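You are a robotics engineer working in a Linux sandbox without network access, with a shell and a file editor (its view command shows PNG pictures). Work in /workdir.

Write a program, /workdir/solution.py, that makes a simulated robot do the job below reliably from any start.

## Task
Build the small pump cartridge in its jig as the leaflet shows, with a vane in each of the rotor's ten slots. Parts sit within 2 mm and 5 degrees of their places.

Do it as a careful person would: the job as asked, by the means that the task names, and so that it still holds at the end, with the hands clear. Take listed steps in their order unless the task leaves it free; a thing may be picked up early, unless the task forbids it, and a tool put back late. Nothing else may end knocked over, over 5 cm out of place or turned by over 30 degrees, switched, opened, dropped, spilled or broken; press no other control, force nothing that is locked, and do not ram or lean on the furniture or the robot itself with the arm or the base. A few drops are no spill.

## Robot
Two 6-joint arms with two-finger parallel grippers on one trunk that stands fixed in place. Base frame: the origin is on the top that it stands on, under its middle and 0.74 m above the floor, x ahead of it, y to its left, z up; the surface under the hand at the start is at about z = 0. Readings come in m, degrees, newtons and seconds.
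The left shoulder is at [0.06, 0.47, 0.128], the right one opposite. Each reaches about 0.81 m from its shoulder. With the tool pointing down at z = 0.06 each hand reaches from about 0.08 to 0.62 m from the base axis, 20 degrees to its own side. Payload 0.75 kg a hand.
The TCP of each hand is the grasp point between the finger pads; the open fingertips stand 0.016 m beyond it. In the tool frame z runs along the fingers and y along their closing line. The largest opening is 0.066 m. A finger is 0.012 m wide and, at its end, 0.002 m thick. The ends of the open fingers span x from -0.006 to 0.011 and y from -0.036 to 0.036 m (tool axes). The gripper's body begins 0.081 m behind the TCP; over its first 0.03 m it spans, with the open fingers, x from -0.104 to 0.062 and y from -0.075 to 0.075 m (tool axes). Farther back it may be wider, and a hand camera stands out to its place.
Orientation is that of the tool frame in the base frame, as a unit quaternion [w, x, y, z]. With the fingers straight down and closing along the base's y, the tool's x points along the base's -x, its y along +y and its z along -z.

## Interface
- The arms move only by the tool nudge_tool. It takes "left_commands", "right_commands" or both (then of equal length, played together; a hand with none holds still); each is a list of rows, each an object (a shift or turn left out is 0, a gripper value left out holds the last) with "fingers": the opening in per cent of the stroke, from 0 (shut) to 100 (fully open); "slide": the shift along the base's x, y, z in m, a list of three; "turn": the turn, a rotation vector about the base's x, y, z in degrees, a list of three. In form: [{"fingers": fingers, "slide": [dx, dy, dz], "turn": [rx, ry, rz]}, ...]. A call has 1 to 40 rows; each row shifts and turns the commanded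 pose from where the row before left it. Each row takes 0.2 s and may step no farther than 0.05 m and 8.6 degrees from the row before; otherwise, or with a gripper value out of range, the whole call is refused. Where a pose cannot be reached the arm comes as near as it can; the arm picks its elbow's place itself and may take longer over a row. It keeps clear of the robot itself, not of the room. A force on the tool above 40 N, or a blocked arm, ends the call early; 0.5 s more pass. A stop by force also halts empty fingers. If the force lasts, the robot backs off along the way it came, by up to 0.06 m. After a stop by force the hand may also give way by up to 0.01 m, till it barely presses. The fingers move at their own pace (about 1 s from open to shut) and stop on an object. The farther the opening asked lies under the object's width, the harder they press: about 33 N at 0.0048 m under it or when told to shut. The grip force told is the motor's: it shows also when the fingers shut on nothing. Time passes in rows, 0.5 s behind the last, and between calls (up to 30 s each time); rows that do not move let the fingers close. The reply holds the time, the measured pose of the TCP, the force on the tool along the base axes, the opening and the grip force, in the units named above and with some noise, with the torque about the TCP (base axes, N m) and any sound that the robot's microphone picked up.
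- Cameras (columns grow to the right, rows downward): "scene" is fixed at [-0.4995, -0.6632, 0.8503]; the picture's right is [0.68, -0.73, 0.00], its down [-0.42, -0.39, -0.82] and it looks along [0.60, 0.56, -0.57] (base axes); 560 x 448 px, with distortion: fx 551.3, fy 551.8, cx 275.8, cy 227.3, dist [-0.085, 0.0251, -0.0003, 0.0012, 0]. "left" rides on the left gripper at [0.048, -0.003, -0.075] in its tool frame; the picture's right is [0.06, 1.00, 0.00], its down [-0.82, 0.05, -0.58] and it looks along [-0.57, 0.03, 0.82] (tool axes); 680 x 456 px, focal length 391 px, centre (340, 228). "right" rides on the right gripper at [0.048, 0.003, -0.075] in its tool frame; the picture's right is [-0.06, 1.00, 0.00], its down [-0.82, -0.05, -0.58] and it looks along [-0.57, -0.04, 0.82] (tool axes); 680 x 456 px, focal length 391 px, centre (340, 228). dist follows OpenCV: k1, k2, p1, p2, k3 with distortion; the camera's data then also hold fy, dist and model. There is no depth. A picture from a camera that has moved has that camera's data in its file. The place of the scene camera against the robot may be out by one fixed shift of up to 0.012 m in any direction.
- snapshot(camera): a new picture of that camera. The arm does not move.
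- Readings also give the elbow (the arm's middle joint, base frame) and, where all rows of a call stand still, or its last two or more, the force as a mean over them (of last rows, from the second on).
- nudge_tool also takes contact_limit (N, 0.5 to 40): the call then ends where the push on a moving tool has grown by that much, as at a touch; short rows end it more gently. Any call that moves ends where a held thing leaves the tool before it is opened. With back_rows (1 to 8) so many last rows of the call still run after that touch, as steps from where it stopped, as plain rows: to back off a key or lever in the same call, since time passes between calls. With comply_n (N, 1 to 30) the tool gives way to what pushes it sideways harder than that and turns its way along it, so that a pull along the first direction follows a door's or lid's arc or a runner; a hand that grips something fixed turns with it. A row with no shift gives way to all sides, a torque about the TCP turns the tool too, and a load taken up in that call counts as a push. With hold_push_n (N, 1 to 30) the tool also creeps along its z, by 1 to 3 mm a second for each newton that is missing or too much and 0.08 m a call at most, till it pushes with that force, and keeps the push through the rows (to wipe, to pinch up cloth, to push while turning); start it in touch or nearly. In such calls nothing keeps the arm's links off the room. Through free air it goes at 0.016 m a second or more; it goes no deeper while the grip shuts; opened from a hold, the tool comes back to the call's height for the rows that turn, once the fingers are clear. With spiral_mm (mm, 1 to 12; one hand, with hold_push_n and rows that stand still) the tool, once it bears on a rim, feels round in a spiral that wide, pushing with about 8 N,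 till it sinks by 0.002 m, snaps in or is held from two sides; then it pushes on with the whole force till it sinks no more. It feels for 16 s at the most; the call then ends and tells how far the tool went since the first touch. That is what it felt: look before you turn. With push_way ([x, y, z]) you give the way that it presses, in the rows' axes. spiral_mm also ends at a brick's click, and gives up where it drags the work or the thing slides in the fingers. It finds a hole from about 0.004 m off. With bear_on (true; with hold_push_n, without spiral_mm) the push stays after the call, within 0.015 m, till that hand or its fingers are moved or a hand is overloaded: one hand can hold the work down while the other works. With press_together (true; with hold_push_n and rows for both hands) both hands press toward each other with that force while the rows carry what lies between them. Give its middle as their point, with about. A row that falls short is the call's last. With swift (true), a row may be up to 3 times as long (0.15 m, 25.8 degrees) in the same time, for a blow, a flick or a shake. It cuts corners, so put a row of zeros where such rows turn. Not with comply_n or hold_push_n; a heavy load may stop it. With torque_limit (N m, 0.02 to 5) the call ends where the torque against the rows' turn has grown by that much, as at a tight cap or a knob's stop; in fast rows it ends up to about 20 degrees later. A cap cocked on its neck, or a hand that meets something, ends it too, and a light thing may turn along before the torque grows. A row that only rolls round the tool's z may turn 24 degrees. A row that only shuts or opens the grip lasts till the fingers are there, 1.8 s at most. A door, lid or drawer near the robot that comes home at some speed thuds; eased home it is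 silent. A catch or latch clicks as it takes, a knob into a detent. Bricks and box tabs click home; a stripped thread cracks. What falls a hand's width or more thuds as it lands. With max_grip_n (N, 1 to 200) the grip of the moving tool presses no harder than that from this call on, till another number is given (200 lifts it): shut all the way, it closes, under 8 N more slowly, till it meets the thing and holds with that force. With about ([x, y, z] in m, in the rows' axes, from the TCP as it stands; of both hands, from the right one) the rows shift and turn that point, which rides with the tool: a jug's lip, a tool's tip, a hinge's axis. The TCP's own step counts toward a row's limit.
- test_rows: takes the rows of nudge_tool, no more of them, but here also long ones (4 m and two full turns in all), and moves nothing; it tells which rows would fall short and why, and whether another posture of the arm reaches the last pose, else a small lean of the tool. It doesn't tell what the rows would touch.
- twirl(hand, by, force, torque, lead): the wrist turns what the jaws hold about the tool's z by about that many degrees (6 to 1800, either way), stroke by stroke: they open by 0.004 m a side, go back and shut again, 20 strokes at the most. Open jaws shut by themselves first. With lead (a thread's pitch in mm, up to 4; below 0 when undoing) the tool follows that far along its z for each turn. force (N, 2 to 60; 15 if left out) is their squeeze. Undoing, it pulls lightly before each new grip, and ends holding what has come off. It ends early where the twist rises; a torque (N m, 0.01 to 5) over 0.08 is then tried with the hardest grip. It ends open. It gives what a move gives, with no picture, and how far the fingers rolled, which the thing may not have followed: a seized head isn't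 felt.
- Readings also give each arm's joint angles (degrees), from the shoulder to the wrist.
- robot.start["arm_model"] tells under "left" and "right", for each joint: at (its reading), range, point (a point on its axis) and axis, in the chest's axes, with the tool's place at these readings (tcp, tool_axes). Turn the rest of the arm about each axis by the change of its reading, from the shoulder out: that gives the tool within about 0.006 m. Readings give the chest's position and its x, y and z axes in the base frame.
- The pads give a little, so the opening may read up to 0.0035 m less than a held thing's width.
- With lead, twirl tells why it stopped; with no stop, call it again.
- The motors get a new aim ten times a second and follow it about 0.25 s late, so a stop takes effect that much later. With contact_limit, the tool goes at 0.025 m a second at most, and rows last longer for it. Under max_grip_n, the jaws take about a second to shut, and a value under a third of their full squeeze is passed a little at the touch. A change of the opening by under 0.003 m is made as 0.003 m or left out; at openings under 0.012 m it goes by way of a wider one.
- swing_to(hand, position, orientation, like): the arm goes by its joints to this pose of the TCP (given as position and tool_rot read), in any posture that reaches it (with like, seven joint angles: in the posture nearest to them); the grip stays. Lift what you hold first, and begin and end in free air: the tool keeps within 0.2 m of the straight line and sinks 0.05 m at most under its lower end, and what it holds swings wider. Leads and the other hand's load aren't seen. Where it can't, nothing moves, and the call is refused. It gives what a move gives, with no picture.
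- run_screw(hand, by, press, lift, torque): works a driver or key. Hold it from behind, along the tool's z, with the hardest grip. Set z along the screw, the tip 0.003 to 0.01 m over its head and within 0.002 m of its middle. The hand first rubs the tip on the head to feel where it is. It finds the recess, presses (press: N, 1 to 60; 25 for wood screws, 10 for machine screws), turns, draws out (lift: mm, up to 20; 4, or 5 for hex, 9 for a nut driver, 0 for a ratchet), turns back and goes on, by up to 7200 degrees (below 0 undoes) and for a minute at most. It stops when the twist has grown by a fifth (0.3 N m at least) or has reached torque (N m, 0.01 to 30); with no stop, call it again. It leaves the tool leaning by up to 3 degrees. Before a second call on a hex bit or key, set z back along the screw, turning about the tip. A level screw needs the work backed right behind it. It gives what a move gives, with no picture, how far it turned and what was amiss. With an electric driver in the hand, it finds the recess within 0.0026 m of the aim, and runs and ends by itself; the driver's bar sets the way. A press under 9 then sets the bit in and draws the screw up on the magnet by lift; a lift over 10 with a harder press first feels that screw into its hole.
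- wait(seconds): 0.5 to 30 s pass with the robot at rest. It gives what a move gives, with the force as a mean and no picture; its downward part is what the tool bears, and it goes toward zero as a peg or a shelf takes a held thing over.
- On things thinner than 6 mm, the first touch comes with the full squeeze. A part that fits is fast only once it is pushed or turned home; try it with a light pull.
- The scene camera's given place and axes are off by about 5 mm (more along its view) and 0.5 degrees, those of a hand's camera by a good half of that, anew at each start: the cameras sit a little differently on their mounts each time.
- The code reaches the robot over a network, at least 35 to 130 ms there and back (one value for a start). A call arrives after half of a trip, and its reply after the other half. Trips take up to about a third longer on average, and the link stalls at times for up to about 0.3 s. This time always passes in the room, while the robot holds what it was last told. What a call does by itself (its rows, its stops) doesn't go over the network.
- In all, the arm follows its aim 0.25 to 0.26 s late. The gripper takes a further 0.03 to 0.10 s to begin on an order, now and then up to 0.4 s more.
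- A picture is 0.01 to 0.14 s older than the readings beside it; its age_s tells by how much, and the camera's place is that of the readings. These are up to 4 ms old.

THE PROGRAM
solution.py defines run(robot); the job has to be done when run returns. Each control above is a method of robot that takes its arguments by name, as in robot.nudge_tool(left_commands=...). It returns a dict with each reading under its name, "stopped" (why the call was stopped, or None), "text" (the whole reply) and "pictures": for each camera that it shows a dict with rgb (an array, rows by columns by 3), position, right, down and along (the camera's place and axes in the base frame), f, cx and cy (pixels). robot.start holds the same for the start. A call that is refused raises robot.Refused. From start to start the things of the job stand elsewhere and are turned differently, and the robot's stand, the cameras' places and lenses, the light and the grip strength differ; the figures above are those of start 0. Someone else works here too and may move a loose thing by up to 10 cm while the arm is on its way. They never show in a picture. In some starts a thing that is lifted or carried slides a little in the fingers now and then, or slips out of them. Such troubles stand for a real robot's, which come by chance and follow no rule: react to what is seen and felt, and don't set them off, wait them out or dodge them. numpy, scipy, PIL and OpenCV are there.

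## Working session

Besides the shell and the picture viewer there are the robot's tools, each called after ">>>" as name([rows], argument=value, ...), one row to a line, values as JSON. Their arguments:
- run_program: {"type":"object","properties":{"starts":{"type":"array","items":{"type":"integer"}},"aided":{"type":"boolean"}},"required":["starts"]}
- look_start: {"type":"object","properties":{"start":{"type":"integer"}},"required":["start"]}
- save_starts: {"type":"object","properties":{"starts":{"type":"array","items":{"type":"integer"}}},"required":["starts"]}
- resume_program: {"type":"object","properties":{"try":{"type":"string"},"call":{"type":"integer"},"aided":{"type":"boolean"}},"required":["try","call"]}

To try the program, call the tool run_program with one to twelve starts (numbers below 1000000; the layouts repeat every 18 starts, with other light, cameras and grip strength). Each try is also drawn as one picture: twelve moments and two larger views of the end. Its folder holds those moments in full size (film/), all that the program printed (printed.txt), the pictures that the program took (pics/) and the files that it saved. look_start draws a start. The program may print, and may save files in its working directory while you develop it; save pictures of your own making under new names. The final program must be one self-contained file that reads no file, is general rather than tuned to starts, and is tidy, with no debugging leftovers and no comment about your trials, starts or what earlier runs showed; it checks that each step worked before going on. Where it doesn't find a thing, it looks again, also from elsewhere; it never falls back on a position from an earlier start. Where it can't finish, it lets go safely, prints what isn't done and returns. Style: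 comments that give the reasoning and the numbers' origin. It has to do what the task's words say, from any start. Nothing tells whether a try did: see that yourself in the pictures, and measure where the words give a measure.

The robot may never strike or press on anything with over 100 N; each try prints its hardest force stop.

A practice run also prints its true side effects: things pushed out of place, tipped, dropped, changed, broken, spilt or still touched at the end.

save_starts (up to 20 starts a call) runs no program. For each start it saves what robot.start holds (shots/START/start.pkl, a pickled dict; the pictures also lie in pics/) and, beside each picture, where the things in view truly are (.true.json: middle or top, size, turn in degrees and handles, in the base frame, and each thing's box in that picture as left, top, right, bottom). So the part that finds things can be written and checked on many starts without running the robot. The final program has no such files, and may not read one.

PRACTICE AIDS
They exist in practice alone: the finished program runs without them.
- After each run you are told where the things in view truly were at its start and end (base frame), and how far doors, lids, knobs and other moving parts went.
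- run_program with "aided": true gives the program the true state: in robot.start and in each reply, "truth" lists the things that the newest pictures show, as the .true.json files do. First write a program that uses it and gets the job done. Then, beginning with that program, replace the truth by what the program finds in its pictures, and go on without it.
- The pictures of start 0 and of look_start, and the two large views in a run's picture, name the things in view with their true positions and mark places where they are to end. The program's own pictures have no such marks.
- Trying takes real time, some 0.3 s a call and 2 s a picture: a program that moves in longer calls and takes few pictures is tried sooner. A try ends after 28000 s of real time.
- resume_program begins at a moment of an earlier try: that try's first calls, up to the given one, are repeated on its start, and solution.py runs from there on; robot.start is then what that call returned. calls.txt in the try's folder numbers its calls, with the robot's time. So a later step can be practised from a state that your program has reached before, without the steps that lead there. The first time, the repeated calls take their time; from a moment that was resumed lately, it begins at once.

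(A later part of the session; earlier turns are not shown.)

```bash
cd /workdir && cat src/d_arm.py src/e_bench.py
```

```text
# ---------------------------------------------------------------- the arms

JOINTS = [0, 1, 3, 4, 5, 6]       # of the seven readings, the third belongs to no joint
STROKE = 66.0
TRAVEL_HEIGHT = 150.0             # of the TCP: whatever hangs from it then clears the pins by 25 mm
# Friction: a moving joint trails its command by this much, and rests while the command is nearer.
PLAY = np.array([0.18, 0.63, 0.45, 0.22, 0.28, 0.32])
BASE_LIMIT = 77.5                 # turned a degree less than this, an arm meets the robot's body
HAND_MIDDLE = -117 * UP           # in the tool frame: where the weight of the wrist, the hand and a part acts
# The gripper's rail, bracket and camera in the tool frame, as the other hand's camera shows them.
GRIPPER_BODY = np.array([[x, y, -81] for x in (-22, 22) for y in range(-75, 76, 25)]
                        + [[x, y, -102] for x in (-104, -75, -45) for y in (-40, 0, 40)]
                        + [[x, y, z] for x, z in ((44, -68), (64, -80)) for y in (-15, 15)])


def gripper_hull(opening):
    """Points on the outside of the gripper and its fingers, in the tool frame."""
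    fingers = [[x, side * (opening / 2 + y), z] for side in (-1, 1)
               for x, y, z in ((-2, 2, 15), (9, 2, 15), (-12, 15, -15), (14, 15, -15), (-20, 35, -45), (22, 35, -45))]
    return np.vstack([GRIPPER_BODY, fingers])


class Chain:
    """An arm's kinematics."""

    def __init__(self, model, chest):
        self.home = np.array(model["at"])[JOINTS]
        self.limits = np.array(model["range"])[JOINTS]
        self.limits[0, 1] = BASE_LIMIT
        self.limits[2, 0] += 33   # this bend in the elbow keeps 15 mm of reach in hand for the command's lead
        self.points = np.array(model["point"])[JOINTS] * 1000 + chest
        self.axes = unit(np.array(model["axis"])[JOINTS])
        self.tool = pose(np.array(model["tcp"]) * 1000 + chest,
                         Rotation.from_matrix(np.array(model["tool_axes"]).T).as_matrix())
        self.shoulder = self.points[1]

    def forward(self, angles):
        """The tool's pose and its Jacobian."""
        T, points, axes = np.eye(4), [], []
        for point, axis, change in zip(self.points, self.axes, angles - self.home):
            points.append(apply(T, point))
            axes.append(T[:3, :3] @ axis)
            turn = rot(axis * change)
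            T = T @ pose(point - turn @ point, turn)
        T = T @ self.tool
        return T, np.vstack([np.radians(np.cross(axes, T[:3, 3] - np.array(points))).T, np.transpose(axes)])

    def solve(self, goal):
        """Joint angles for a pose in the elbow-up posture, or None if it is out of reach."""
        angles = np.array([bearing(goal[:3, 3] - self.shoulder) * self.axes[0, 2], 0, 80, 0, 100, 0])
        T, jacobian = self.forward(angles)
        angles[5] += wrap(yaw_of(goal @ inv(T))) * np.sign(jacobian[5, 5])
        for _ in range(16):
            T, jacobian = self.forward(angles)
            miss = twist_to(T, goal)
            if norm(miss) < 0.01:
                return np.r_[angles[:5], wrap(angles[5])]
            change = np.linalg.solve(jacobian.T @ jacobian + 1e-3 * np.eye(6), jacobian.T @ miss)
            angles += change * min(1.0, 25 / abs(change).max())
        return None

    def margin(self, angles):
        """Degrees to the nearest joint limit."""
        return min((angles - self.limits[:, 0]).min(), (self.limits[:, 1] - angles).min())


class Arm:
    """One arm with its camera. self.pose is the TCP's reading, corrected by the joint offsets
    found so far. Every move is sent as the difference between a goal and that pose, so sag and
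    friction make the arm stop short rather than overshoot."""

    def __init__(self, robot, side):
        self.robot, self.side = robot, side
        self.sign = 1 if side == "left" else -1
        self.chain = Chain(robot.start["arm_model"][side], np.array(robot.start["chest position"]) * 1000)
        self.offsets, self.mount_known = np.zeros(6), False
        self.jig = None           # where this arm, once calibrated, sees the jig; the two differ by up to 25 mm
        self.holding = 0.0        # the opening, while something is held
        self.lead = np.zeros(6)   # how far each joint's command is ahead of it, apart from the sag
        self.shunned = []         # poses that it failed to get to
        along = unit(np.array([-0.5738, 0.0345 * self.sign, 0.8183]))
        down = unit(np.cross(along, [0.06 * self.sign, 0.9982, 0]))
        self.mount = pose([47.6, -2.9 * self.sign, -75.7], np.array([np.cross(down, along), down, along]).T)
        self.note(robot.start)
        self.calibrate_mount(robot.start["pictures"][side])

    def note(self, reply):
        w, x, y, z = reply[f"{self.side}_tool_rot"]
        self.reading = pose(np.array(reply[f"{self.side}_position"]) * 1000,
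                            Rotation.from_quat([x, y, z, w]).as_matrix())
        self.angles = np.array(reply[f"{self.side}_joint angles"])[JOINTS]
        self.opening = reply[f"{self.side}_gripper_width"] * 1000
        self.force = np.array(reply[f"{self.side}_force"])
        self.halted = reply["stopped"]
        self.stopped = self.halted or next((reply[key] for key in reply if "out of reach" in key), None)
        self.reply = reply  #D

    def corrected(self, reading, angles, offsets):
        return reading @ inv(self.chain.forward(angles)[0]) @ self.chain.forward(angles + offsets)[0]

    @property
    def pose(self):
        return self.corrected(self.reading, self.angles, self.offsets)

    # ------------------------------------------------------------ moving

    def in_joints(self, twists):
        return np.linalg.solve(self.chain.forward(self.angles)[1], np.transpose(twists)).T

    def play(self, twists, opening=None, rest=1):
        """Sends one row for each twist, then some that stand still while the arm catches up."""
        rows = [{"slide": (twist[:3] / 1000).tolist(), "turn": twist[3:].tolist()} for twist in twists]
        rows += [{} for _ in range(rest)]
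        if opening is not None:
            rows[0]["fingers"] = float(np.clip(100 * opening / STROKE, 0, 100))
            self.holding = 0.0
        before = self.reading
        for first in range(0, len(rows), 40):
            try:
                self.note(self.robot.nudge_tool(**{f"{self.side}_commands": rows[first:first + 40]}))
            except self.robot.Refused as refusal:
                raise Trouble(f"a move was refused: {refusal}") from refusal
            if self.stopped:
                break
        self.track_lead(self.in_joints(np.reshape(twists, (-1, 6))), self.in_joints(twist_to(before, self.reading)))
        if self.opening < 0.6 * self.holding:
            self.holding = 0.0
            raise Slip("it slipped out of the fingers")
        if self.halted:
            raise Halt(self.halted)

    def track_lead(self, steps, went):
        """Over a short move the readings tell the lead; over a long one the sag changes too much."""
        if self.stopped:
            self.lead = np.zeros(6)
        elif abs(steps).sum(0).max() < 3:
            lead = np.clip(self.lead + steps.sum(0) - went, -1.2 * PLAY, 1.2 * PLAY)
            self.lead = np.where(abs(went) > 0.25, (lead + PLAY * np.sign(went)) / 2, lead)
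        else:
            for step in steps:
                self.lead = np.clip(self.lead + step, -PLAY, PLAY)

    def slack(self, twist):
        """The row that takes up the play of those joints that the twist is going to move."""
        wanted = self.in_joints(twist)
        way = np.sign(wanted)
        missing = way * np.maximum(PLAY - way * self.lead, 0) * np.minimum(abs(wanted) / 0.12, 1)
        return self.chain.forward(self.angles)[1] @ missing

    def creep(self, twist, step=3.0):
        """A short, straight move, slow enough for the arm not to swing on at its end."""
        count = int(max(norm(twist[:3]) / step, norm(twist[3:]) / 3)) + 1
        self.play([self.slack(twist)] + [twist / count] * count)

    def lift(self, height):
        self.creep(np.r_[UP * max(height, 0), 0, 0, 0], step=6)

    def come_down(self, goal, tolerance, tries=6):
        """Steps down to a pose, correcting sideways on the way. Turning back up would cost the
        shoulder's whole play and shake the rest, so the pose may end a little low."""
        for _ in range(tries):
            miss = twist_to(self.pose, goal)
            if norm(miss[:2]) < tolerance and miss[2] > -1.5 and norm(miss[3:]) < 1:
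                break
            miss[2] = min(0.0, miss[2] if miss[2] > -4 else 0.75 * miss[2])
            self.creep(miss)

    def go(self, *goals, speed=35.0, opening=None):
        """Legs through the goals, eased in and out. A short leg is straight. A long one swings as
        the joints do, which keeps them inside their ranges, but its height changes evenly."""
        path, angles = [self.reading], self.angles
        for goal in goals:
            end = self.chain.solve(goal)
            if end is None:
                raise Trouble(f"the {self.side} arm cannot reach {np.round(goal[:3, 3])}")
            end = end - self.offsets
            here, there = path[-1], self.chain.forward(end)[0]
            rounding = twist_to(self.chain.forward(angles)[0], here)
            way = twist_to(here, there)
            count = int(1.5 * max(norm(way[:3]) / speed, max(norm(way[3:]), *abs(end - angles)[3:]) / 7)) + 1
            for t in np.arange(1, count + 1) / count:
                t = t * t * (3 - 2 * t)
                T = nudged(self.chain.forward(angles + t * (end - angles))[0], rounding * (1 - t))
                even = slice(0 if norm(way[:2]) < 40 else 2, 3)
                T[even, 3] = here[even, 3] + t * way[even]
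                path.append(T)
            angles = end
        twists = []
        for a, b in zip(path, path[1:]):
            twist = twist_to(a, b)
            parts = int(max(norm(twist[:3]) / 49, norm(twist[3:]) / 8.4)) + 1
            twists += [twist / parts] * parts
        self.play(twists, opening)

    def above(self, T):
        """Where to turn from going up to going across; a little lower if the arm cannot rise that far."""
        for height in (TRAVEL_HEIGHT, TRAVEL_HEIGHT - 20, TRAVEL_HEIGHT - 40):
            if height > T[2, 3] + 12 and self.margin(at_height(T, height)) > min(0, self.margin(T)) - 0.5:
                return at_height(T, height)
        return T

    def travel(self, goal, opening=None):
        """Up, across above everything on the bench, and down to the goal. At the edge of its
        reach the arm may break off a row; it then goes on from there."""
        for _ in range(4 * (self.chain.solve(goal) is not None)):
            here = self.pose
            corners = [corner for T in (here, goal) for corner in [self.above(T)] if corner is not T]
            if norm((goal - here)[:2, 3]) < 25 and norm(rotvec(goal @ inv(here))) < 20:
                corners = []
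            try:
                self.go(*corners, goal, opening=opening)
            except Halt:
                self.lift((self.above(self.pose) - self.pose)[2, 3])
                continue
            if not self.stopped or norm((goal - self.pose)[:3, 3]) < 20:
                return
        self.shunned.append(goal)
        raise Trouble(f"the {self.side} arm does not get there")

    def grip(self, opening):
        """Moves the fingers alone and waits until they stand still."""
        self.play([], opening, rest=2)
        for _ in range(4):
            before = self.opening
            self.play([], rest=1)
            if abs(self.opening - before) < 0.3:
                break

    def take_hold(self, width):
        """Shuts the fingers on something of about that width."""
        self.grip(0.0)
        if abs(self.opening - width) > min(3.0, 0.6 * width):
            raise Trouble(f"the fingers shut to {self.opening:.1f} mm instead of {width:.1f} mm")
        self.holding = self.opening

    def let_go(self, lift):
        """Opens just enough to come free, as other things may stand close by, and draws back.
        A hand that was pressing may jolt as it opens; the stop that follows takes the push away."""
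        opening = max(14.0, self.opening + 11)
        try:
            self.grip(opening)
        except Halt:
            self.grip(opening)
        self.lift(lift)

    # ------------------------------------------------------------ choosing poses

    def margin(self, goal):
        angles = self.chain.solve(goal)
        return -np.inf if angles is None else self.chain.margin(angles - self.offsets)

    def strain(self, goal, reach=np.inf):
        """How awkward a pose is for the joints; infinite if it is out of reach. With the elbow bent
        by under 50 degrees the hand wanders by several mm in small moves, and sooner under a load.
        reach is how far out the middle of the hand may be for the shoulder still to lift that load."""
        angles = self.chain.solve(goal)
        margin = 0 if angles is None else self.chain.margin(angles - self.offsets)
        if margin < 2.5:
            return np.inf
        stretch = max(0, (70 if reach < np.inf else 60) - angles[2])
        overload = max(0, norm((apply(goal, HAND_MIDDLE) - self.chain.shoulder)[:2]) - reach + 25)
        failures = sum(norm(twist_to(T, goal) * [1, 1, 0.3, 1, 1, 1]) < 30 for T in self.shunned)
        return (2 * max(0, 8 - margin) + 0.02 * abs(angles - self.angles).sum() + 0.1 * stretch ** 2
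                + 0.05 * overload ** 2 + 80 * failures)

    def aimed_at(self, point, distance, yaw, lean):
        """The tool pose that shows a point in the free part of the picture, above the fingertips."""
        axes = pointing_down(yaw, lean)
        ray = self.mount[:3, :3] @ unit(np.array([0, -0.2, 1]))
        return pose(point - axes @ (self.mount[:3, 3] + distance * ray), axes)

    # ------------------------------------------------------------ seeing

    def look(self):
        self.play([])   # a picture may be older than the readings, so stand still first
        picture = self.robot.snapshot(camera=self.side)["pictures"][self.side]
        if not self.mount_known and self.opening > STROKE - 1:
            self.calibrate_mount(picture)
        return View(picture, self.pose, self.mount, self.opening)

    def look_from(self, goal, opening):
        """A close view. Coming from farther out, where it sags more, the arm may arrive 30 mm high."""
        self.travel(goal, opening)
        if norm((goal - self.pose)[:3, 3]) > 10:
            self.come_down(goal, 0, tries=1)
        return self.look()

    def calibrate_mount(self, picture):
        """The camera sits some 2 mm differently each time; the open fingers' outline tells how."""
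        view = View(picture, np.eye(4), self.mount, None)
        fingers = view.fit(finger_shape(self.opening), np.eye(4), [3, 3, 3, 0.25, 0.25, 0.25],
                           reaches=(30, 20, 12, 8, 5, 3, 2, 2))
        if fingers.score > 0.8:
            self.mount, self.mount_known = inv(fingers.pose) @ self.mount, True

    def calibrate_joints(self, records):
        """Finds the joint offsets under which all sightings of one thing agree and show it level
        on the bench. A record is a reading, its joint angles and the thing in the tool frame.
        Returns the thing's pose."""
        def misses(x):
            landmark = level(x[6:9], x[9])
            errors = [twist_to(landmark, self.corrected(reading, angles, x[:6]) @ thing) / [0.4, 0.4, 0.4, 0.3, 0.3, 0.2]
                      for reading, angles, thing in records]
            return np.r_[np.ravel(errors), x[:6] / [1, 1, 1, 2, 2, 2], x[8] / 4]
        first = records[0][0] @ records[0][2]
        x = least_squares(misses, np.r_[self.offsets, first[:3, 3], yaw_of(first)], loss="soft_l1").x
        self.offsets = x[:6]
        return level(x[6:9], x[9])



# ---------------------------------------------------------------- keeping track of the bench

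ROUGH = [20, 20, 10, 4, 4, 10]      # slack of a fit before the arm is calibrated
LEVEL = [20, 20, 5, 0.7, 0.7, 10]   # and after, for a thing that stands on the bench
GOOD = 0.55                         # true fits score 0.5 to 0.9; wrong ones that a wide search turns up, 0.5 at most
FAIR = 0.42                         # where a thing is expected and missing, the fit scores under 0.3
AWKWARD, FAR = 80.0, 300.0          # costs from which on a thing is hard to reach, and out of reach
STEEP, OBLIQUE = (10, -10, -28), (-10, -28)   # the tool's leans for looking, the best first
# Spots to look at, likely ones first; a picture from 330 mm shows about 130 mm round each.
SURVEY = {"left": [(260, 120), (260, 300), (110, 160), (390, 150), (390, 320), (110, 340), (260, 470), (400, 470)],
          "right": [(240, -100), (380, -50), (130, -150), (140, 0), (260, -250), (390, -250), (110, -320)]}
# What the gripper has to keep clear of: half sizes of a box, the radius of a rim round it, its top.
BULK = {"jig": (0, 0, 46, PIN_TOP), "rotor": (0, 0, 31, BODY), "ring": (0, 0, 46, BODY),
        "cover": (0, 0, 46, BOSS_TOP), "block": (24, 62, 0, 38), "mast": (0, 0, 40, 500),
        "left base": (0, 0, 60, 180), "right base": (0, 0, 60, 180)}


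class Bench:
    """Knows where things were last seen, and finds them again."""

    def __init__(self, robot):
        self.arms = [Arm(robot, "left"), Arm(robot, "right")]
        self.places = {f"{arm.side} base": at_height(pose(arm.chain.shoulder), 0) for arm in self.arms}
        self.places["mast"] = np.eye(4)
        self.active = None

    def park(self, arm):
        arm.play([])
        arm.travel(pose([250, 390 * arm.sign, 240], pointing_down(0)))

    def use(self, arm):
        """Sends the other arm out of the way."""
        if self.active is not arm:
            self.park(next(other for other in self.arms if other is not arm))
            self.active = arm
            if arm.jig is not None:
                self.places["jig"] = arm.jig
            arm.play([])

    def gaps(self, points, ignoring):
        """For each thing, how near it is to the nearest of the points."""
        for name, place in self.places.items():
            if name not in ignoring:
                *half, rim, top = BULK[name]
                local = apply(inv(place), points)
                beside = np.linalg.norm(np.maximum(abs(local[:, :2]) - half, 0), axis=1) - rim
                yield np.maximum(beside, local[:, 2] - top).min()

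    def crowding(self, goal, opening, ignoring=()):
        """A cost for how near the gripper comes to things: 0 from 15 mm on, 60 at a touch.
        The leaflet leans back at the far side of the bench, so reaching there costs too."""
        hull = apply(goal, gripper_hull(opening))
        return (sum(4 * max(0, 15 - gap) + 20 * max(0, -gap) for gap in self.gaps(hull, ignoring))
                + 4 * max(0, 15 - apply(goal, GRIPPER_BODY)[:, 2].min())
                + 0.5 * max(0, (hull[:, 0] - 0.5 * hull[:, 2]).max() - 370))

    def cost(self, arm, goal, opening=STROKE, ignoring=()):
        """How awkward a pose is, for the joints and for want of room."""
        return arm.strain(goal) + self.crowding(goal, opening, ignoring)

    def look_at(self, arm, point, distance, earlier=(), leans=STEEP):
        """A view of a point from a convenient pose, as unlike the earlier views as may be; or None."""
        options = []
        for lean, yaw in product(leans, range(0, 360, 30)):
            T = arm.aimed_at(point, distance, yaw, lean)
            apart = [norm(twist_to(T, view.tool) * [1, 1, 1, 0.5, 0.5, 0.5]) for view in earlier]
            cost = self.cost(arm, T)
            if cost < 70:
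                options.append((cost + 0.2 * abs(lean - leans[0]) - 0.3 * min(apart + [120]), T))
        if not options:
            return None
        self.use(arm)
        try:
            arm.travel(min(options, key=lambda option: option[0])[1], opening=STROKE)
        except Trouble:
            return None
        return arm.look()

    def views_of(self, arm, point, distances, leans=STEEP):
        """Views of a point, one after another as they are asked for, each from elsewhere."""
        views = []
        for distance in distances:
            view = self.look_at(arm, point, distance, views, leans)
            if view is not None:
                views.append(view)
                yield view

    def spot(self, view, shape, near, radius, slack, cell):
        """Notes a thing's place if the view shows most of it, standing within radius of a point.
        Ring, cover and plate share their outline and holes, so it must also fit better than those."""
        sighting = view.find(shape, level((*near[:2], 0), 0), radius, slack, count=4, cell=cell)
        if sighting.score < GOOD or sighting.seen < 0.45 * len(shape.edges):
            return False
        if shape is RING or shape is COVER:
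            for twin in (JIG, COVER if shape is RING else RING):
                if view.find(twin, at_height(upright(sighting.pose), 0), 50, slack, cell=cell).score > sighting.score:
                    return False
        self.places[shape.name] = sighting.pose if slack is LEVEL else upright(sighting.pose)
        return True

    def survey(self, shapes):
        """Looks over the bench, spot by spot, until all the shapes are found; then once more, from
        nearer and from other sides."""
        missing, earlier = list(shapes), []
        arms = sorted(self.arms, key=lambda arm: arm is not (self.active or self.arms[0]))
        for distance in (330, 270):
            for arm in arms:
                for x, y in SURVEY[arm.side]:
                    view = self.look_at(arm, np.array([x, y, 20.0]), distance, earlier if distance < 300 else ())
                    if view is not None:
                        earlier.append(view)
                        missing = [shape for shape in missing if not self.spot(view, shape, (x, y), 220, ROUGH, 2.0)]
                    if not missing:
                        return
        raise Trouble("cannot find the " + ", ".join(shape.name for shape in missing))

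    def locate(self, arm, shape, others=()):
        """Looks for a thing round its last place, as it may have been moved, or have fallen onto
        the others; then everywhere."""
        last = self.places[shape.name][:3, 3] * [1, 1, 0]
        for view in self.views_of(arm, last + UP * shape.faces[-1], (220, 300, 260)):
            if self.spot(view, shape, last, 130, LEVEL, 1.5):
                return
            if others:
                sighting = view.find_askew(shape, last, 110, range(0, 85, 14), others)
                print('askew', None if sighting.pose is None else P(sighting.pose), sighting.score, sighting.seen)  #D
                if sighting.score > GOOD:
                    self.places[shape.name] = sighting.pose
                    return
        self.survey([shape])

    def calibrate(self, arm, shape):
        """Looks at the jig from several sides to find the arm's joint offsets."""
        records = []
        for view in self.views_of(arm, apply(self.places["jig"], UP * shape.faces[-1]), (230, 200, 190, 200, 160)):
            sighting = best_of(shape, [view.find(shape, raised(upright(self.places["jig"]), height), 60, ROUGH, 12,
                                                 count=2, cell=1.5, reaches=reaches)
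                                       for height, reaches in ((0, NARROW), (-6, WIDE), (6, WIDE))])
            if sighting.score > FAIR:
                records.append((arm.reading, arm.angles, inv(view.tool) @ sighting.pose))
                self.places["jig"] = arm.calibrate_joints(records)
        if len(records) < 3:
            raise Trouble(f"the {arm.side} camera does not show the jig well")
        arm.jig = self.places["jig"]
```

```bash
cd /workdir && cat src/f_parts.py
```

```text
# ---------------------------------------------------------------- putting one thing into another

PUSH = 7.0      # how far the command goes below a rim; the arm presses with about 1 N for each mm
HOVER = 35.0    # height of the fingertips above a thing for the last look before it is gripped
IN_HAND = [2, 2, 2, 3, 3, 3]
# The pins' chamfers catch a hole from 1.2 mm off, so spots 1.5 mm apart leave no gap.
SPOTS = [np.zeros(2)] + [polar(1.5, angle)[:2] for angle in range(0, 360, 60)]


def grasp_at(point, depth, yaw, lean):
    """The tool pose that has the pads reach depth below a point on a thing's top."""
    axes = pointing_down(yaw, lean)
    return pose(point - UP * depth / 2 - axes @ (FINGERTIP - UP * depth / 2), axes)


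def reach_for(arm, goal, back, tolerance):
    """Brings the open fingers down on both sides of a thing, from the shift back."""
    arm.come_down(pose(back) @ goal, 0.9)
    arm.come_down(goal, tolerance, tries=4)
    print('at grasp', twist_to(goal, arm.pose))  #D
    if arm.pose[2, 3] > goal[2, 3] + 3:
        arm.shunned.append(goal)
        raise Trouble("the fingers do not get down beside it")


def see_held(view, shape, held):
    """A held thing's pose in the tool frame. It may have slid along the pads or turned between them,
    and in a weak grip the ring pries them apart and droops."""
    side = np.sign(held[1, 3])
    best = Sighting(None, 0.0, 0)
    for droop, down, turn in product((0, 7) if shape is RING else (0,), (0, 4, 8), (0, 8, -8, 16, -16)):
        slid = raised(view.tool @ pose(axes=rot([side * droop, turn, 0])) @ held, -down)
        best = max(best, view.fit(shape, slid, IN_HAND, reaches=WIDE), key=lambda s: s.score)
        if best.score > GOOD:
            break
    if best.score < FAIR:
        raise Trouble("it does not sit in the fingers as it should")
    print('held', twist_to(np.eye(4), inv(view.tool @ held) @ best.pose))  #D
    return inv(view.tool) @ best.pose


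def touch_down(arm, goal):
    """Lines up just above the pose at which a held thing meets its hole, and pushes lightly past it."""
    arm.come_down(raised(goal, 3), 0.6)
    print('  entry', twist_to(goal, arm.pose))  #D
    arm.creep(twist_to(arm.pose, raised(goal, -PUSH)), step=1.5)


def feel_in(arm, rim, held, depth):
    """Lowers a held part to the pose rim, where it meets the pins or the shaft, and on to a depth.
    Each move scatters by about 0.6 mm, so where it stays on them it is slid round under a light push."""
    touch_down(arm, rim @ inv(held))
    command = -PUSH
    for spot in np.repeat(SPOTS, 3, axis=0):
        miss = apply(rim, (*spot, 0)) - (arm.pose @ held)[:3, 3]
        print('  feel', spot, twist_to(np.eye(4), inv(rim) @ arm.pose @ held), arm.force)  #D
        if miss[2] > depth:
            break
        way = np.r_[miss[:2] * min(1.0, 1.5 / norm(miss[:2])), 0, 0, 0, 0] * (norm(miss[:2]) > 0.35)
        way += arm.slack(way)
        way[2] = min(0.0, -miss[2] - PUSH - command)
        command += way[2]
        count = int(max(norm(way[:2]) / 0.6, -way[2] / 1.5)) + 1
        arm.play([way / count] * count)


def has_entered(T):
    """Whether a part, posed against the rim, is below it at both pins. Heights are good to 2 mm."""
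    return apply(T, [(x, y, 0) for x, y in PIN_HOLES])[:, 2].max() < -3.5


def sink(arm, height, push=2 * PUSH, command=np.inf):
    """Lets the tool down to a height, or until it bears on something with about push newtons, and
    returns how far it stays above. A slight rocking keeps a close fit from wedging."""
    command = min(command, arm.pose[2, 3])
    for attempt in range(8):
        left = arm.pose[2, 3] - height
        print('  sink', round(left, 1), round(command - height, 1), PT(arm.pose), arm.force)  #D
        way = min(left, push, command - arm.pose[2, 3] + push)
        if left < 1 or way < 1:
            break
        count = int(way / 1.5) + 1
        rocking = [np.r_[0, 0, 0, polar(0.6 * (attempt > 1), 90 * row)] for row in range(4 * (count // 4))]
        rocking += [np.zeros(6)] * (count % 4)
        arm.play([np.r_[-UP * way / count, 0, 0, 0] + rock for rock in rocking])
        command -= way
    return arm.pose[2, 3] - height


# ---------------------------------------------------------------- rotor, ring and cover

# built: how it looks in its place; top, width: of what is gripped; depth: how far the fingertips
# reach below that top; opening: of the fingers before; seat: the height of its underside when built
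# in; entry: the height at which it first meets the jig; release: how far above its seat it is let
# go (the finger in the ring's bore cannot pass the rotor); reach: how far out an arm can lift it
Part = namedtuple("Part", "shape built top width depth opening seat entry release reach")
PARTS = {"rotor": Part(ROTOR, ROTOR, BODY, 62.0, 18.0, STROKE, PLATE_TOP, SHAFT_TOP - 2, -0.5, 520.0),
         "ring": Part(RING, FILLED_RING, BODY, 12.9, 16.0, 30.0, PLATE_TOP, PIN_TOP, 18.0, 487.0),
         "cover": Part(COVER, COVER, BOSS_TOP, 36.6, 11.0, 52.0, STACK_TOP, PIN_TOP, -0.5, 530.0)}
# turn: of the part on the plate; clearing: where it is set down instead, to be taken anew from there
Plan = namedtuple("Plan", "cost arm grasp turn clearing", defaults=(np.inf, None, None, None, None))
CLEARINGS = [np.array([x, y, 0.0]) for x, y in product(range(140, 341, 40), range(-320, 321, 40))]


def grasps_for(part, steepest):
    """Ways to hold a part, in its own frame. Rotor and boss are held across; the ring is too wide
    for that and is held by its wall. The tool may lean about the line along which it closes."""
    leans = [0] + [sign * lean for lean in (10, 18, 25, 32, 40, 48, 55, 62) if lean <= steepest for sign in (1, -1)]
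    for lean, yaw in product(leans, range(0, 360, 15)):
        if part.shape is not RING:
            yield grasp_at(UP * part.top, part.depth, yaw, lean), 0.5 * abs(lean)
            continue
        for side in (-90, 90):
            way = polar(1, yaw + side)
            wall = (RING_RADIUS + cam_radius(yaw + side)) / 2
            yield grasp_at(UP * part.top + way * wall, part.depth, yaw, lean), 0.5 * abs(lean) + 6 * abs(way[0])


class Builder(Bench):
    """Puts the large parts on the plate."""

    def __init__(self, robot):
        super().__init__(robot)
        self.built = {}     # name: the part's shape and its pose on the plate

    def stack(self, without=()):
        """The plate with what is built on it."""
        return combined([(PLATE, np.eye(4))] + [body for name, body in self.built.items() if name not in without])

    def ready(self, arm):
        self.use(arm)
        if arm.jig is None:
            self.calibrate(arm, self.stack() if self.built else JIG)

    def see_jig(self, view, others=(), loaded=False):
        """Renews the jig's place from a view, if that shows it well. The rotor may have turned, so
        it is left out as soon as the ring gives enough edges. Past a large part too little of the
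        jig shows to tell its distance, so its height and tilt are then taken as known."""
        shape, jig = self.stack(["rotor"] if "ring" in self.built else []), upright(self.active.jig)
        slack = [3, 3, 0.15, 0.15, 0.15, 0.7] if loaded else [5, 5, 4, 0.7, 0.7, 1.5]
        if len(view.outline(shape, jig, others)[0]) < 60:
            return False
        sighting = view.fit(shape, jig, slack, others, WIDE)
        if sighting.score < GOOD:
            sighting = max(sighting, view.find(shape, jig, 20, slack, 7 if loaded else 16, others, count=3),
                           key=lambda s: s.score)
        if sighting.score < FAIR or sighting.seen < 50:
            return False
        self.places["jig"] = sighting.pose
        if not loaded:
            self.active.jig = sighting.pose
        return True

    def lifting_cost(self, arm, part, tool, ignoring=()):
        """How awkward it is to hold a part at a pose of the tool, and to lift it from there."""
        ignoring = [part.shape.name, *ignoring]
        cost = self.cost(arm, tool, part.opening, ignoring)
        if cost < np.inf:
            cost += arm.strain(at_height(tool, TRAVEL_HEIGHT), part.reach)
            cost += self.crowding(backed(tool, part.depth + HOVER), part.opening, ignoring) / 2
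        return cost

    def plan_direct(self, part, place):
        """The best arm, grasp and turn for taking a part from a place to the jig. The ring's lean
        stays small enough for the camera to see its top while it is held."""
        best, jig = Plan(), self.places["jig"]
        for arm in self.arms:
            if norm(place[:2, 3] - arm.chain.shoulder[:2]) > 700:
                continue
            for grasp, cost in grasps_for(part, 32 if part.shape is RING else 48):
                cost += (arm is not self.active) * 5
                if cost < best.cost:
                    cost += self.lifting_cost(arm, part, place @ grasp)
                for turn in np.arange(90 if part.shape is ROTOR else 0, 450, part.shape.period):
                    if cost >= best.cost:
                        break
                    goal = jig @ level(UP * part.seat, turn) @ grasp
                    if part.shape is ROTOR and abs((inv(jig) @ goal)[0, 1]) > 0.6:
                        continue    # the fingers would come down on the pins
                    total = cost + self.lifting_cost(arm, part, goal, ["jig"])
                    if total < best.cost:
                        best = Plan(total, arm, grasp, turn)
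        return best

    def plan_detour(self, part, place):
        """The best way of taking a part from a place to a clear one, from which an arm can bring it to the jig."""
        def effort(arm, point, ignoring=()):
            return min(self.lifting_cost(arm, part, grasp_at(point + UP * part.top, 0, yaw, -20), ignoring)
                       for yaw in range(0, 360, 45))
        # A ring that hangs on a pin comes free only if it is taken at its low side.
        ways = [(cost + 8 * place[2, :2] @ grasp[:2, 3] + self.lifting_cost(arm, part, place @ grasp), arm, grasp)
                for arm in self.arms if norm(place[:2, 3] - arm.chain.shoulder[:2]) < 750
                for grasp, cost in grasps_for(part, 62)]
        cost, arm, grasp = min(ways, key=lambda way: way[0], default=Plan()[:3])
        builders = [(effort(other, apply(self.places["jig"], UP * part.seat), ["jig"]), other) for other in self.arms]
        best = Plan()
        for point in CLEARINGS:
            # 95 mm keep the part clear of the jig's foot and the block's corners too.
            if cost < np.inf and min(self.gaps([point], [part.shape.name])) > 95:
                onward = min((at_jig + effort(other, point) for at_jig, other in builders if at_jig < FAR), default=FAR)
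                for turn in (0, -30, 30, -60, 60):
                    clearing = level(point + UP * self.places["jig"][2, 3], yaw_of(place) + turn)
                    total = cost + (self.lifting_cost(arm, part, clearing @ grasp) + onward) / 5
                    if total < best.cost:
                        best = Plan(total, arm, grasp, None, clearing)
        return best

    def plan(self, part):
        """Straight to the jig; from a very awkward place, or from where it lies askew on the jig,
        by way of a handier one."""
        place = self.places[part.shape.name]
        if place[2, 3] > JIG_TOP:
            return self.plan_detour(part, place)
        direct = self.plan_direct(part, place)
        detour = self.plan_detour(part, place) if direct.cost > AWKWARD else Plan()
        if detour.arm and max(detour.cost, self.plan_direct(part, detour.clearing).cost) < direct.cost - 15:
            return detour
        return direct

    def take(self, part):
        """Finds a part and grips it. Returns the plan and the part's pose in the tool frame."""
        shape = part.shape
        arm = self.plan(part).arm or self.active
        self.ready(arm)
        self.locate(arm, shape, [(self.stack(), self.places["jig"])])
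        plan = self.plan(part)
        arm = plan.arm
        if arm is None:
            raise Trouble("it is out of reach")
        self.ready(arm)
        print('PLAN', shape.name, plan.cost, arm.side, plan.turn, None if plan.clearing is None else P(plan.clearing), 'lean', np.degrees(np.arcsin(-plan.grasp[2, 0])))  #D
        view = arm.look_from(backed(self.places[shape.name] @ plan.grasp, part.depth + HOVER), part.opening)
        sighting = view.find(shape, self.places[shape.name], 15, ROUGH, 5, [(self.stack(), self.places["jig"])])
        if sighting.score < FAIR:
            raise Trouble("it is no longer where it was")
        reach_for(arm, sighting.pose @ plan.grasp, sighting.pose[:3, 2] * (part.depth + 5), 1.5)
        arm.take_hold(part.width)
        return plan, inv(arm.pose) @ sighting.pose

    def put(self, part, plan, held):
        """Carries the held part to the jig and lowers it to its seat."""
        arm, shape = plan.arm, part.shape

        def seat(height):
            return self.places["jig"] @ level(UP * height, plan.turn)

        def blindness(T):
            """The part hides the jig from right above it, so the jig is first seen from beside."""
            seen = view.foreseen(T).outline(self.stack(), self.places["jig"], [(shape, T @ held)])[0]
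            return (self.cost(arm, T, ignoring=[shape.name]) + arm.strain(T, part.reach) - min(len(seen), 200) / 2
                    + 0.5 * norm(((T @ held) - seat(0))[:2, 3]))

        def look():
            nonlocal held
            view = arm.look()
            held = see_held(view, shape, held)
            return self.see_jig(view, [(shape, view.tool @ held)], loaded=True)

        def goes_in():
            """It may give way in the fingers, so only a look tells whether it has followed the hand down."""
            nonlocal held
            feel_in(arm, seat(part.entry), held, min(10.0, 0.7 * (part.entry - part.seat)))
            held = see_held(arm.look(), shape, held)
            print('REACHED', P(inv(seat(part.entry)) @ arm.pose @ held))  #D
            if has_entered(inv(seat(part.entry)) @ arm.pose @ held):
                return True
            # Lifted as it is, a part that hangs askew on one pin would lock; so it is set level on the way.
            arm.creep(twist_to(arm.pose, seat(part.entry + 12) @ inv(held)), step=1.5)
            return False
        view = arm.look()
        asides = sorted((nudged(seat(PIN_TOP + 25) @ inv(held), np.r_[polar(far, angle), 0, 0, 0])
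                         for far in (45, 70, 100) for angle in range(0, 360, 30)), key=blindness)
        arm.lift(45)
        for aside in asides[:5]:
            try:
                arm.travel(aside)
                seen = look()
                arm.go(seat(PIN_TOP + 22) @ inv(held), speed=15)
                arm.come_down(seat(part.entry + 10) @ inv(held), 1.5, tries=2)
                if (look() or seen) and goes_in():
                    # Pushed at one side, the ring may bind on the pins; let go, it slides on by itself.
                    sink(arm, (seat(part.seat + part.release) @ inv(held))[2, 3], PUSH if shape is RING else 2 * PUSH)
                    return
            except Halt:
                arm.play([])
            arm.lift(PIN_TOP + 20 - (arm.pose @ held)[2, 3])
        raise Trouble("it does not go in")

    def press(self, arm, point, height):
        """Pushes down with the shut fingertips from above a point until they are at a height."""
        goal = min((grasp_at(point, 0, yaw, lean) for lean in (0, -20) for yaw in range(0, 360, 30)),
                   key=lambda T: self.cost(arm, T, 0, ["jig"]))
        arm.travel(raised(goal, 25), opening=0.0)
        arm.come_down(raised(goal, 4), 1.0)
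        sink(arm, goal[2, 3] + height - point[2])
        arm.lift(45)

    def sits(self, part):
        """Looks whether a part sits in its place. One that hangs on the way there is pressed down."""
        arm, name, presses = self.active, part.shape.name, 0
        self.ready(arm)
        for view in self.views_of(arm, apply(arm.jig, UP * STACK_TOP), (170, 190, 170, 210)):
            jig = upright(arm.jig)
            sighting = best_of(part.built, [
                view.find(part.built, jig @ pose(UP * height), 8, [3, 3, 5, 2, 2, 10],
                          18 if part.shape is ROTOR else 7, [(self.stack(), jig)])
                for height in np.arange(part.seat, part.entry + 1, 7)])
            if sighting.score < FAIR:
                continue
            found = inv(jig) @ sighting.pose
            print('SEATED', name, P(found), sighting.score)  #D
            if found[2, 3] < part.seat + 3 and tilt_of(found) < 4:
                self.built[name] = part.built, level(UP * part.seat, yaw_of(found) if part.shape is ROTOR else 0)
                self.see_jig(view)
                return True
            if presses == 2 or not has_entered(raised(found, -part.entry)):
                break
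            radius = {"rotor": 16, "ring": 40, "cover": 14}[name]
            point = max(apply(sighting.pose, [[0, y, part.top] for y in (-radius, radius)]), key=lambda p: p[2])
            self.press(arm, point, jig[2, 3] + part.seat + part.top - 3)
            presses += 1
        return False

    def set_down(self, arm, goal, push=2 * PUSH):
        """Sets a held thing down at a pose of the tool, or failing that where the hand is."""
        try:
            arm.travel(raised(goal, 30))
            arm.come_down(raised(goal, 15), 0.6)
        finally:
            while arm.pose[2, 3] > goal[2, 3] + 30 and sink(arm, arm.pose[2, 3] - 25) < 10:
                pass
            sink(arm, goal[2, 3] - 2, push)

    def attempt(self, part):
        """One go at bringing a part to the jig. Its place is noted wherever it leaves the hand."""
        plan, held = self.take(part)
        arm, source = plan.arm, plan.arm.pose
        try:
            if plan.clearing is None:
                self.put(part, plan, held)
            else:
                arm.lift(45)
                self.set_down(arm, plan.clearing @ plan.grasp)
        except Trouble:
            if arm.holding:
                arm.shunned.append(source)
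                self.set_down(arm, source)
            raise
        finally:
            self.places[part.shape.name] = at_height(upright(arm.pose @ held), 0)

    def build_in(self, name):
        """Goes on until the part is seen in its place; even one that has slipped may have got there."""
        for _ in range(12):
            with tolerating(f"The {name}"):
                self.attempt(PARTS[name])
            with tolerating(f"The {name}"):
                self.active.let_go(45)
                if norm((self.places[name] - self.places["jig"])[:2, 3]) < 30 and self.sits(PARTS[name]):
                    del self.places[name]
                    return
                self.ready(self.active)   # a part that missed its place may have taken the plate round
                any(map(self.see_jig, self.views_of(self.active, apply(self.active.jig, UP * PLATE_TOP), (200, 220))))
        raise Trouble(f"the {name} could not be built in")

    def turn_stack(self, arm, turn):
        """Turns the plate with all that is on it, by the cover's boss."""
        cover = PARTS["cover"]
        grasps = [(pose(UP * cover.seat) @ grasp, cost) for grasp, cost in grasps_for(cover, 48)]
        grasp = min(grasps, key=lambda pair: pair[1] + self.cost(arm, arm.jig @ pair[0], cover.opening, ["jig"]))[0]
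        self.see_jig(arm.look_from(backed(arm.jig @ grasp, cover.depth + HOVER), cover.opening))
        reach_for(arm, arm.jig @ grasp, UP * (cover.depth + 5), 1.0)
        arm.take_hold(cover.width)
        plate, goal = inv(arm.pose) @ arm.jig, arm.jig @ level((0, 0, 0), turn)
        for _ in range(5):
            arm.creep(twist_to(arm.pose, goal @ inv(plate)) * [1, 1, 0, 0, 0, 1], step=1.5)
            print('turned', twist_to(goal, arm.pose @ plate), arm.force)  #D
            if abs(yaw_of(inv(goal) @ arm.pose @ plate)) < 0.5:
                break
        arm.jig = self.places["jig"] = goal

    def square_up(self):
        """The plate turns freely in its jig, and a part that goes onto the pins may take it round
        by some degrees. From 2 degrees on it is turned back."""
        arm = self.active
        for view in self.views_of(arm, apply(arm.jig, UP * PLATE_TOP), (200, 220) * 4):
            if not self.see_jig(view):
                continue
            foot = view.find(FOOT, arm.jig, 3, [1, 1, 1, 0.3, 0.3, 10], 45, [(self.stack(), arm.jig)])
            if foot.score > FAIR and foot.seen >= 30:
                turn = yaw_of(inv(arm.jig) @ foot.pose)
                print('SQUARE', round(turn, 1))  #D
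                if abs(turn) < 2:
                    return
                with tolerating("The plate"):
                    self.turn_stack(arm, turn)
                arm.let_go(45)
        raise Trouble("the plate is not seen to stand square in its jig")
```

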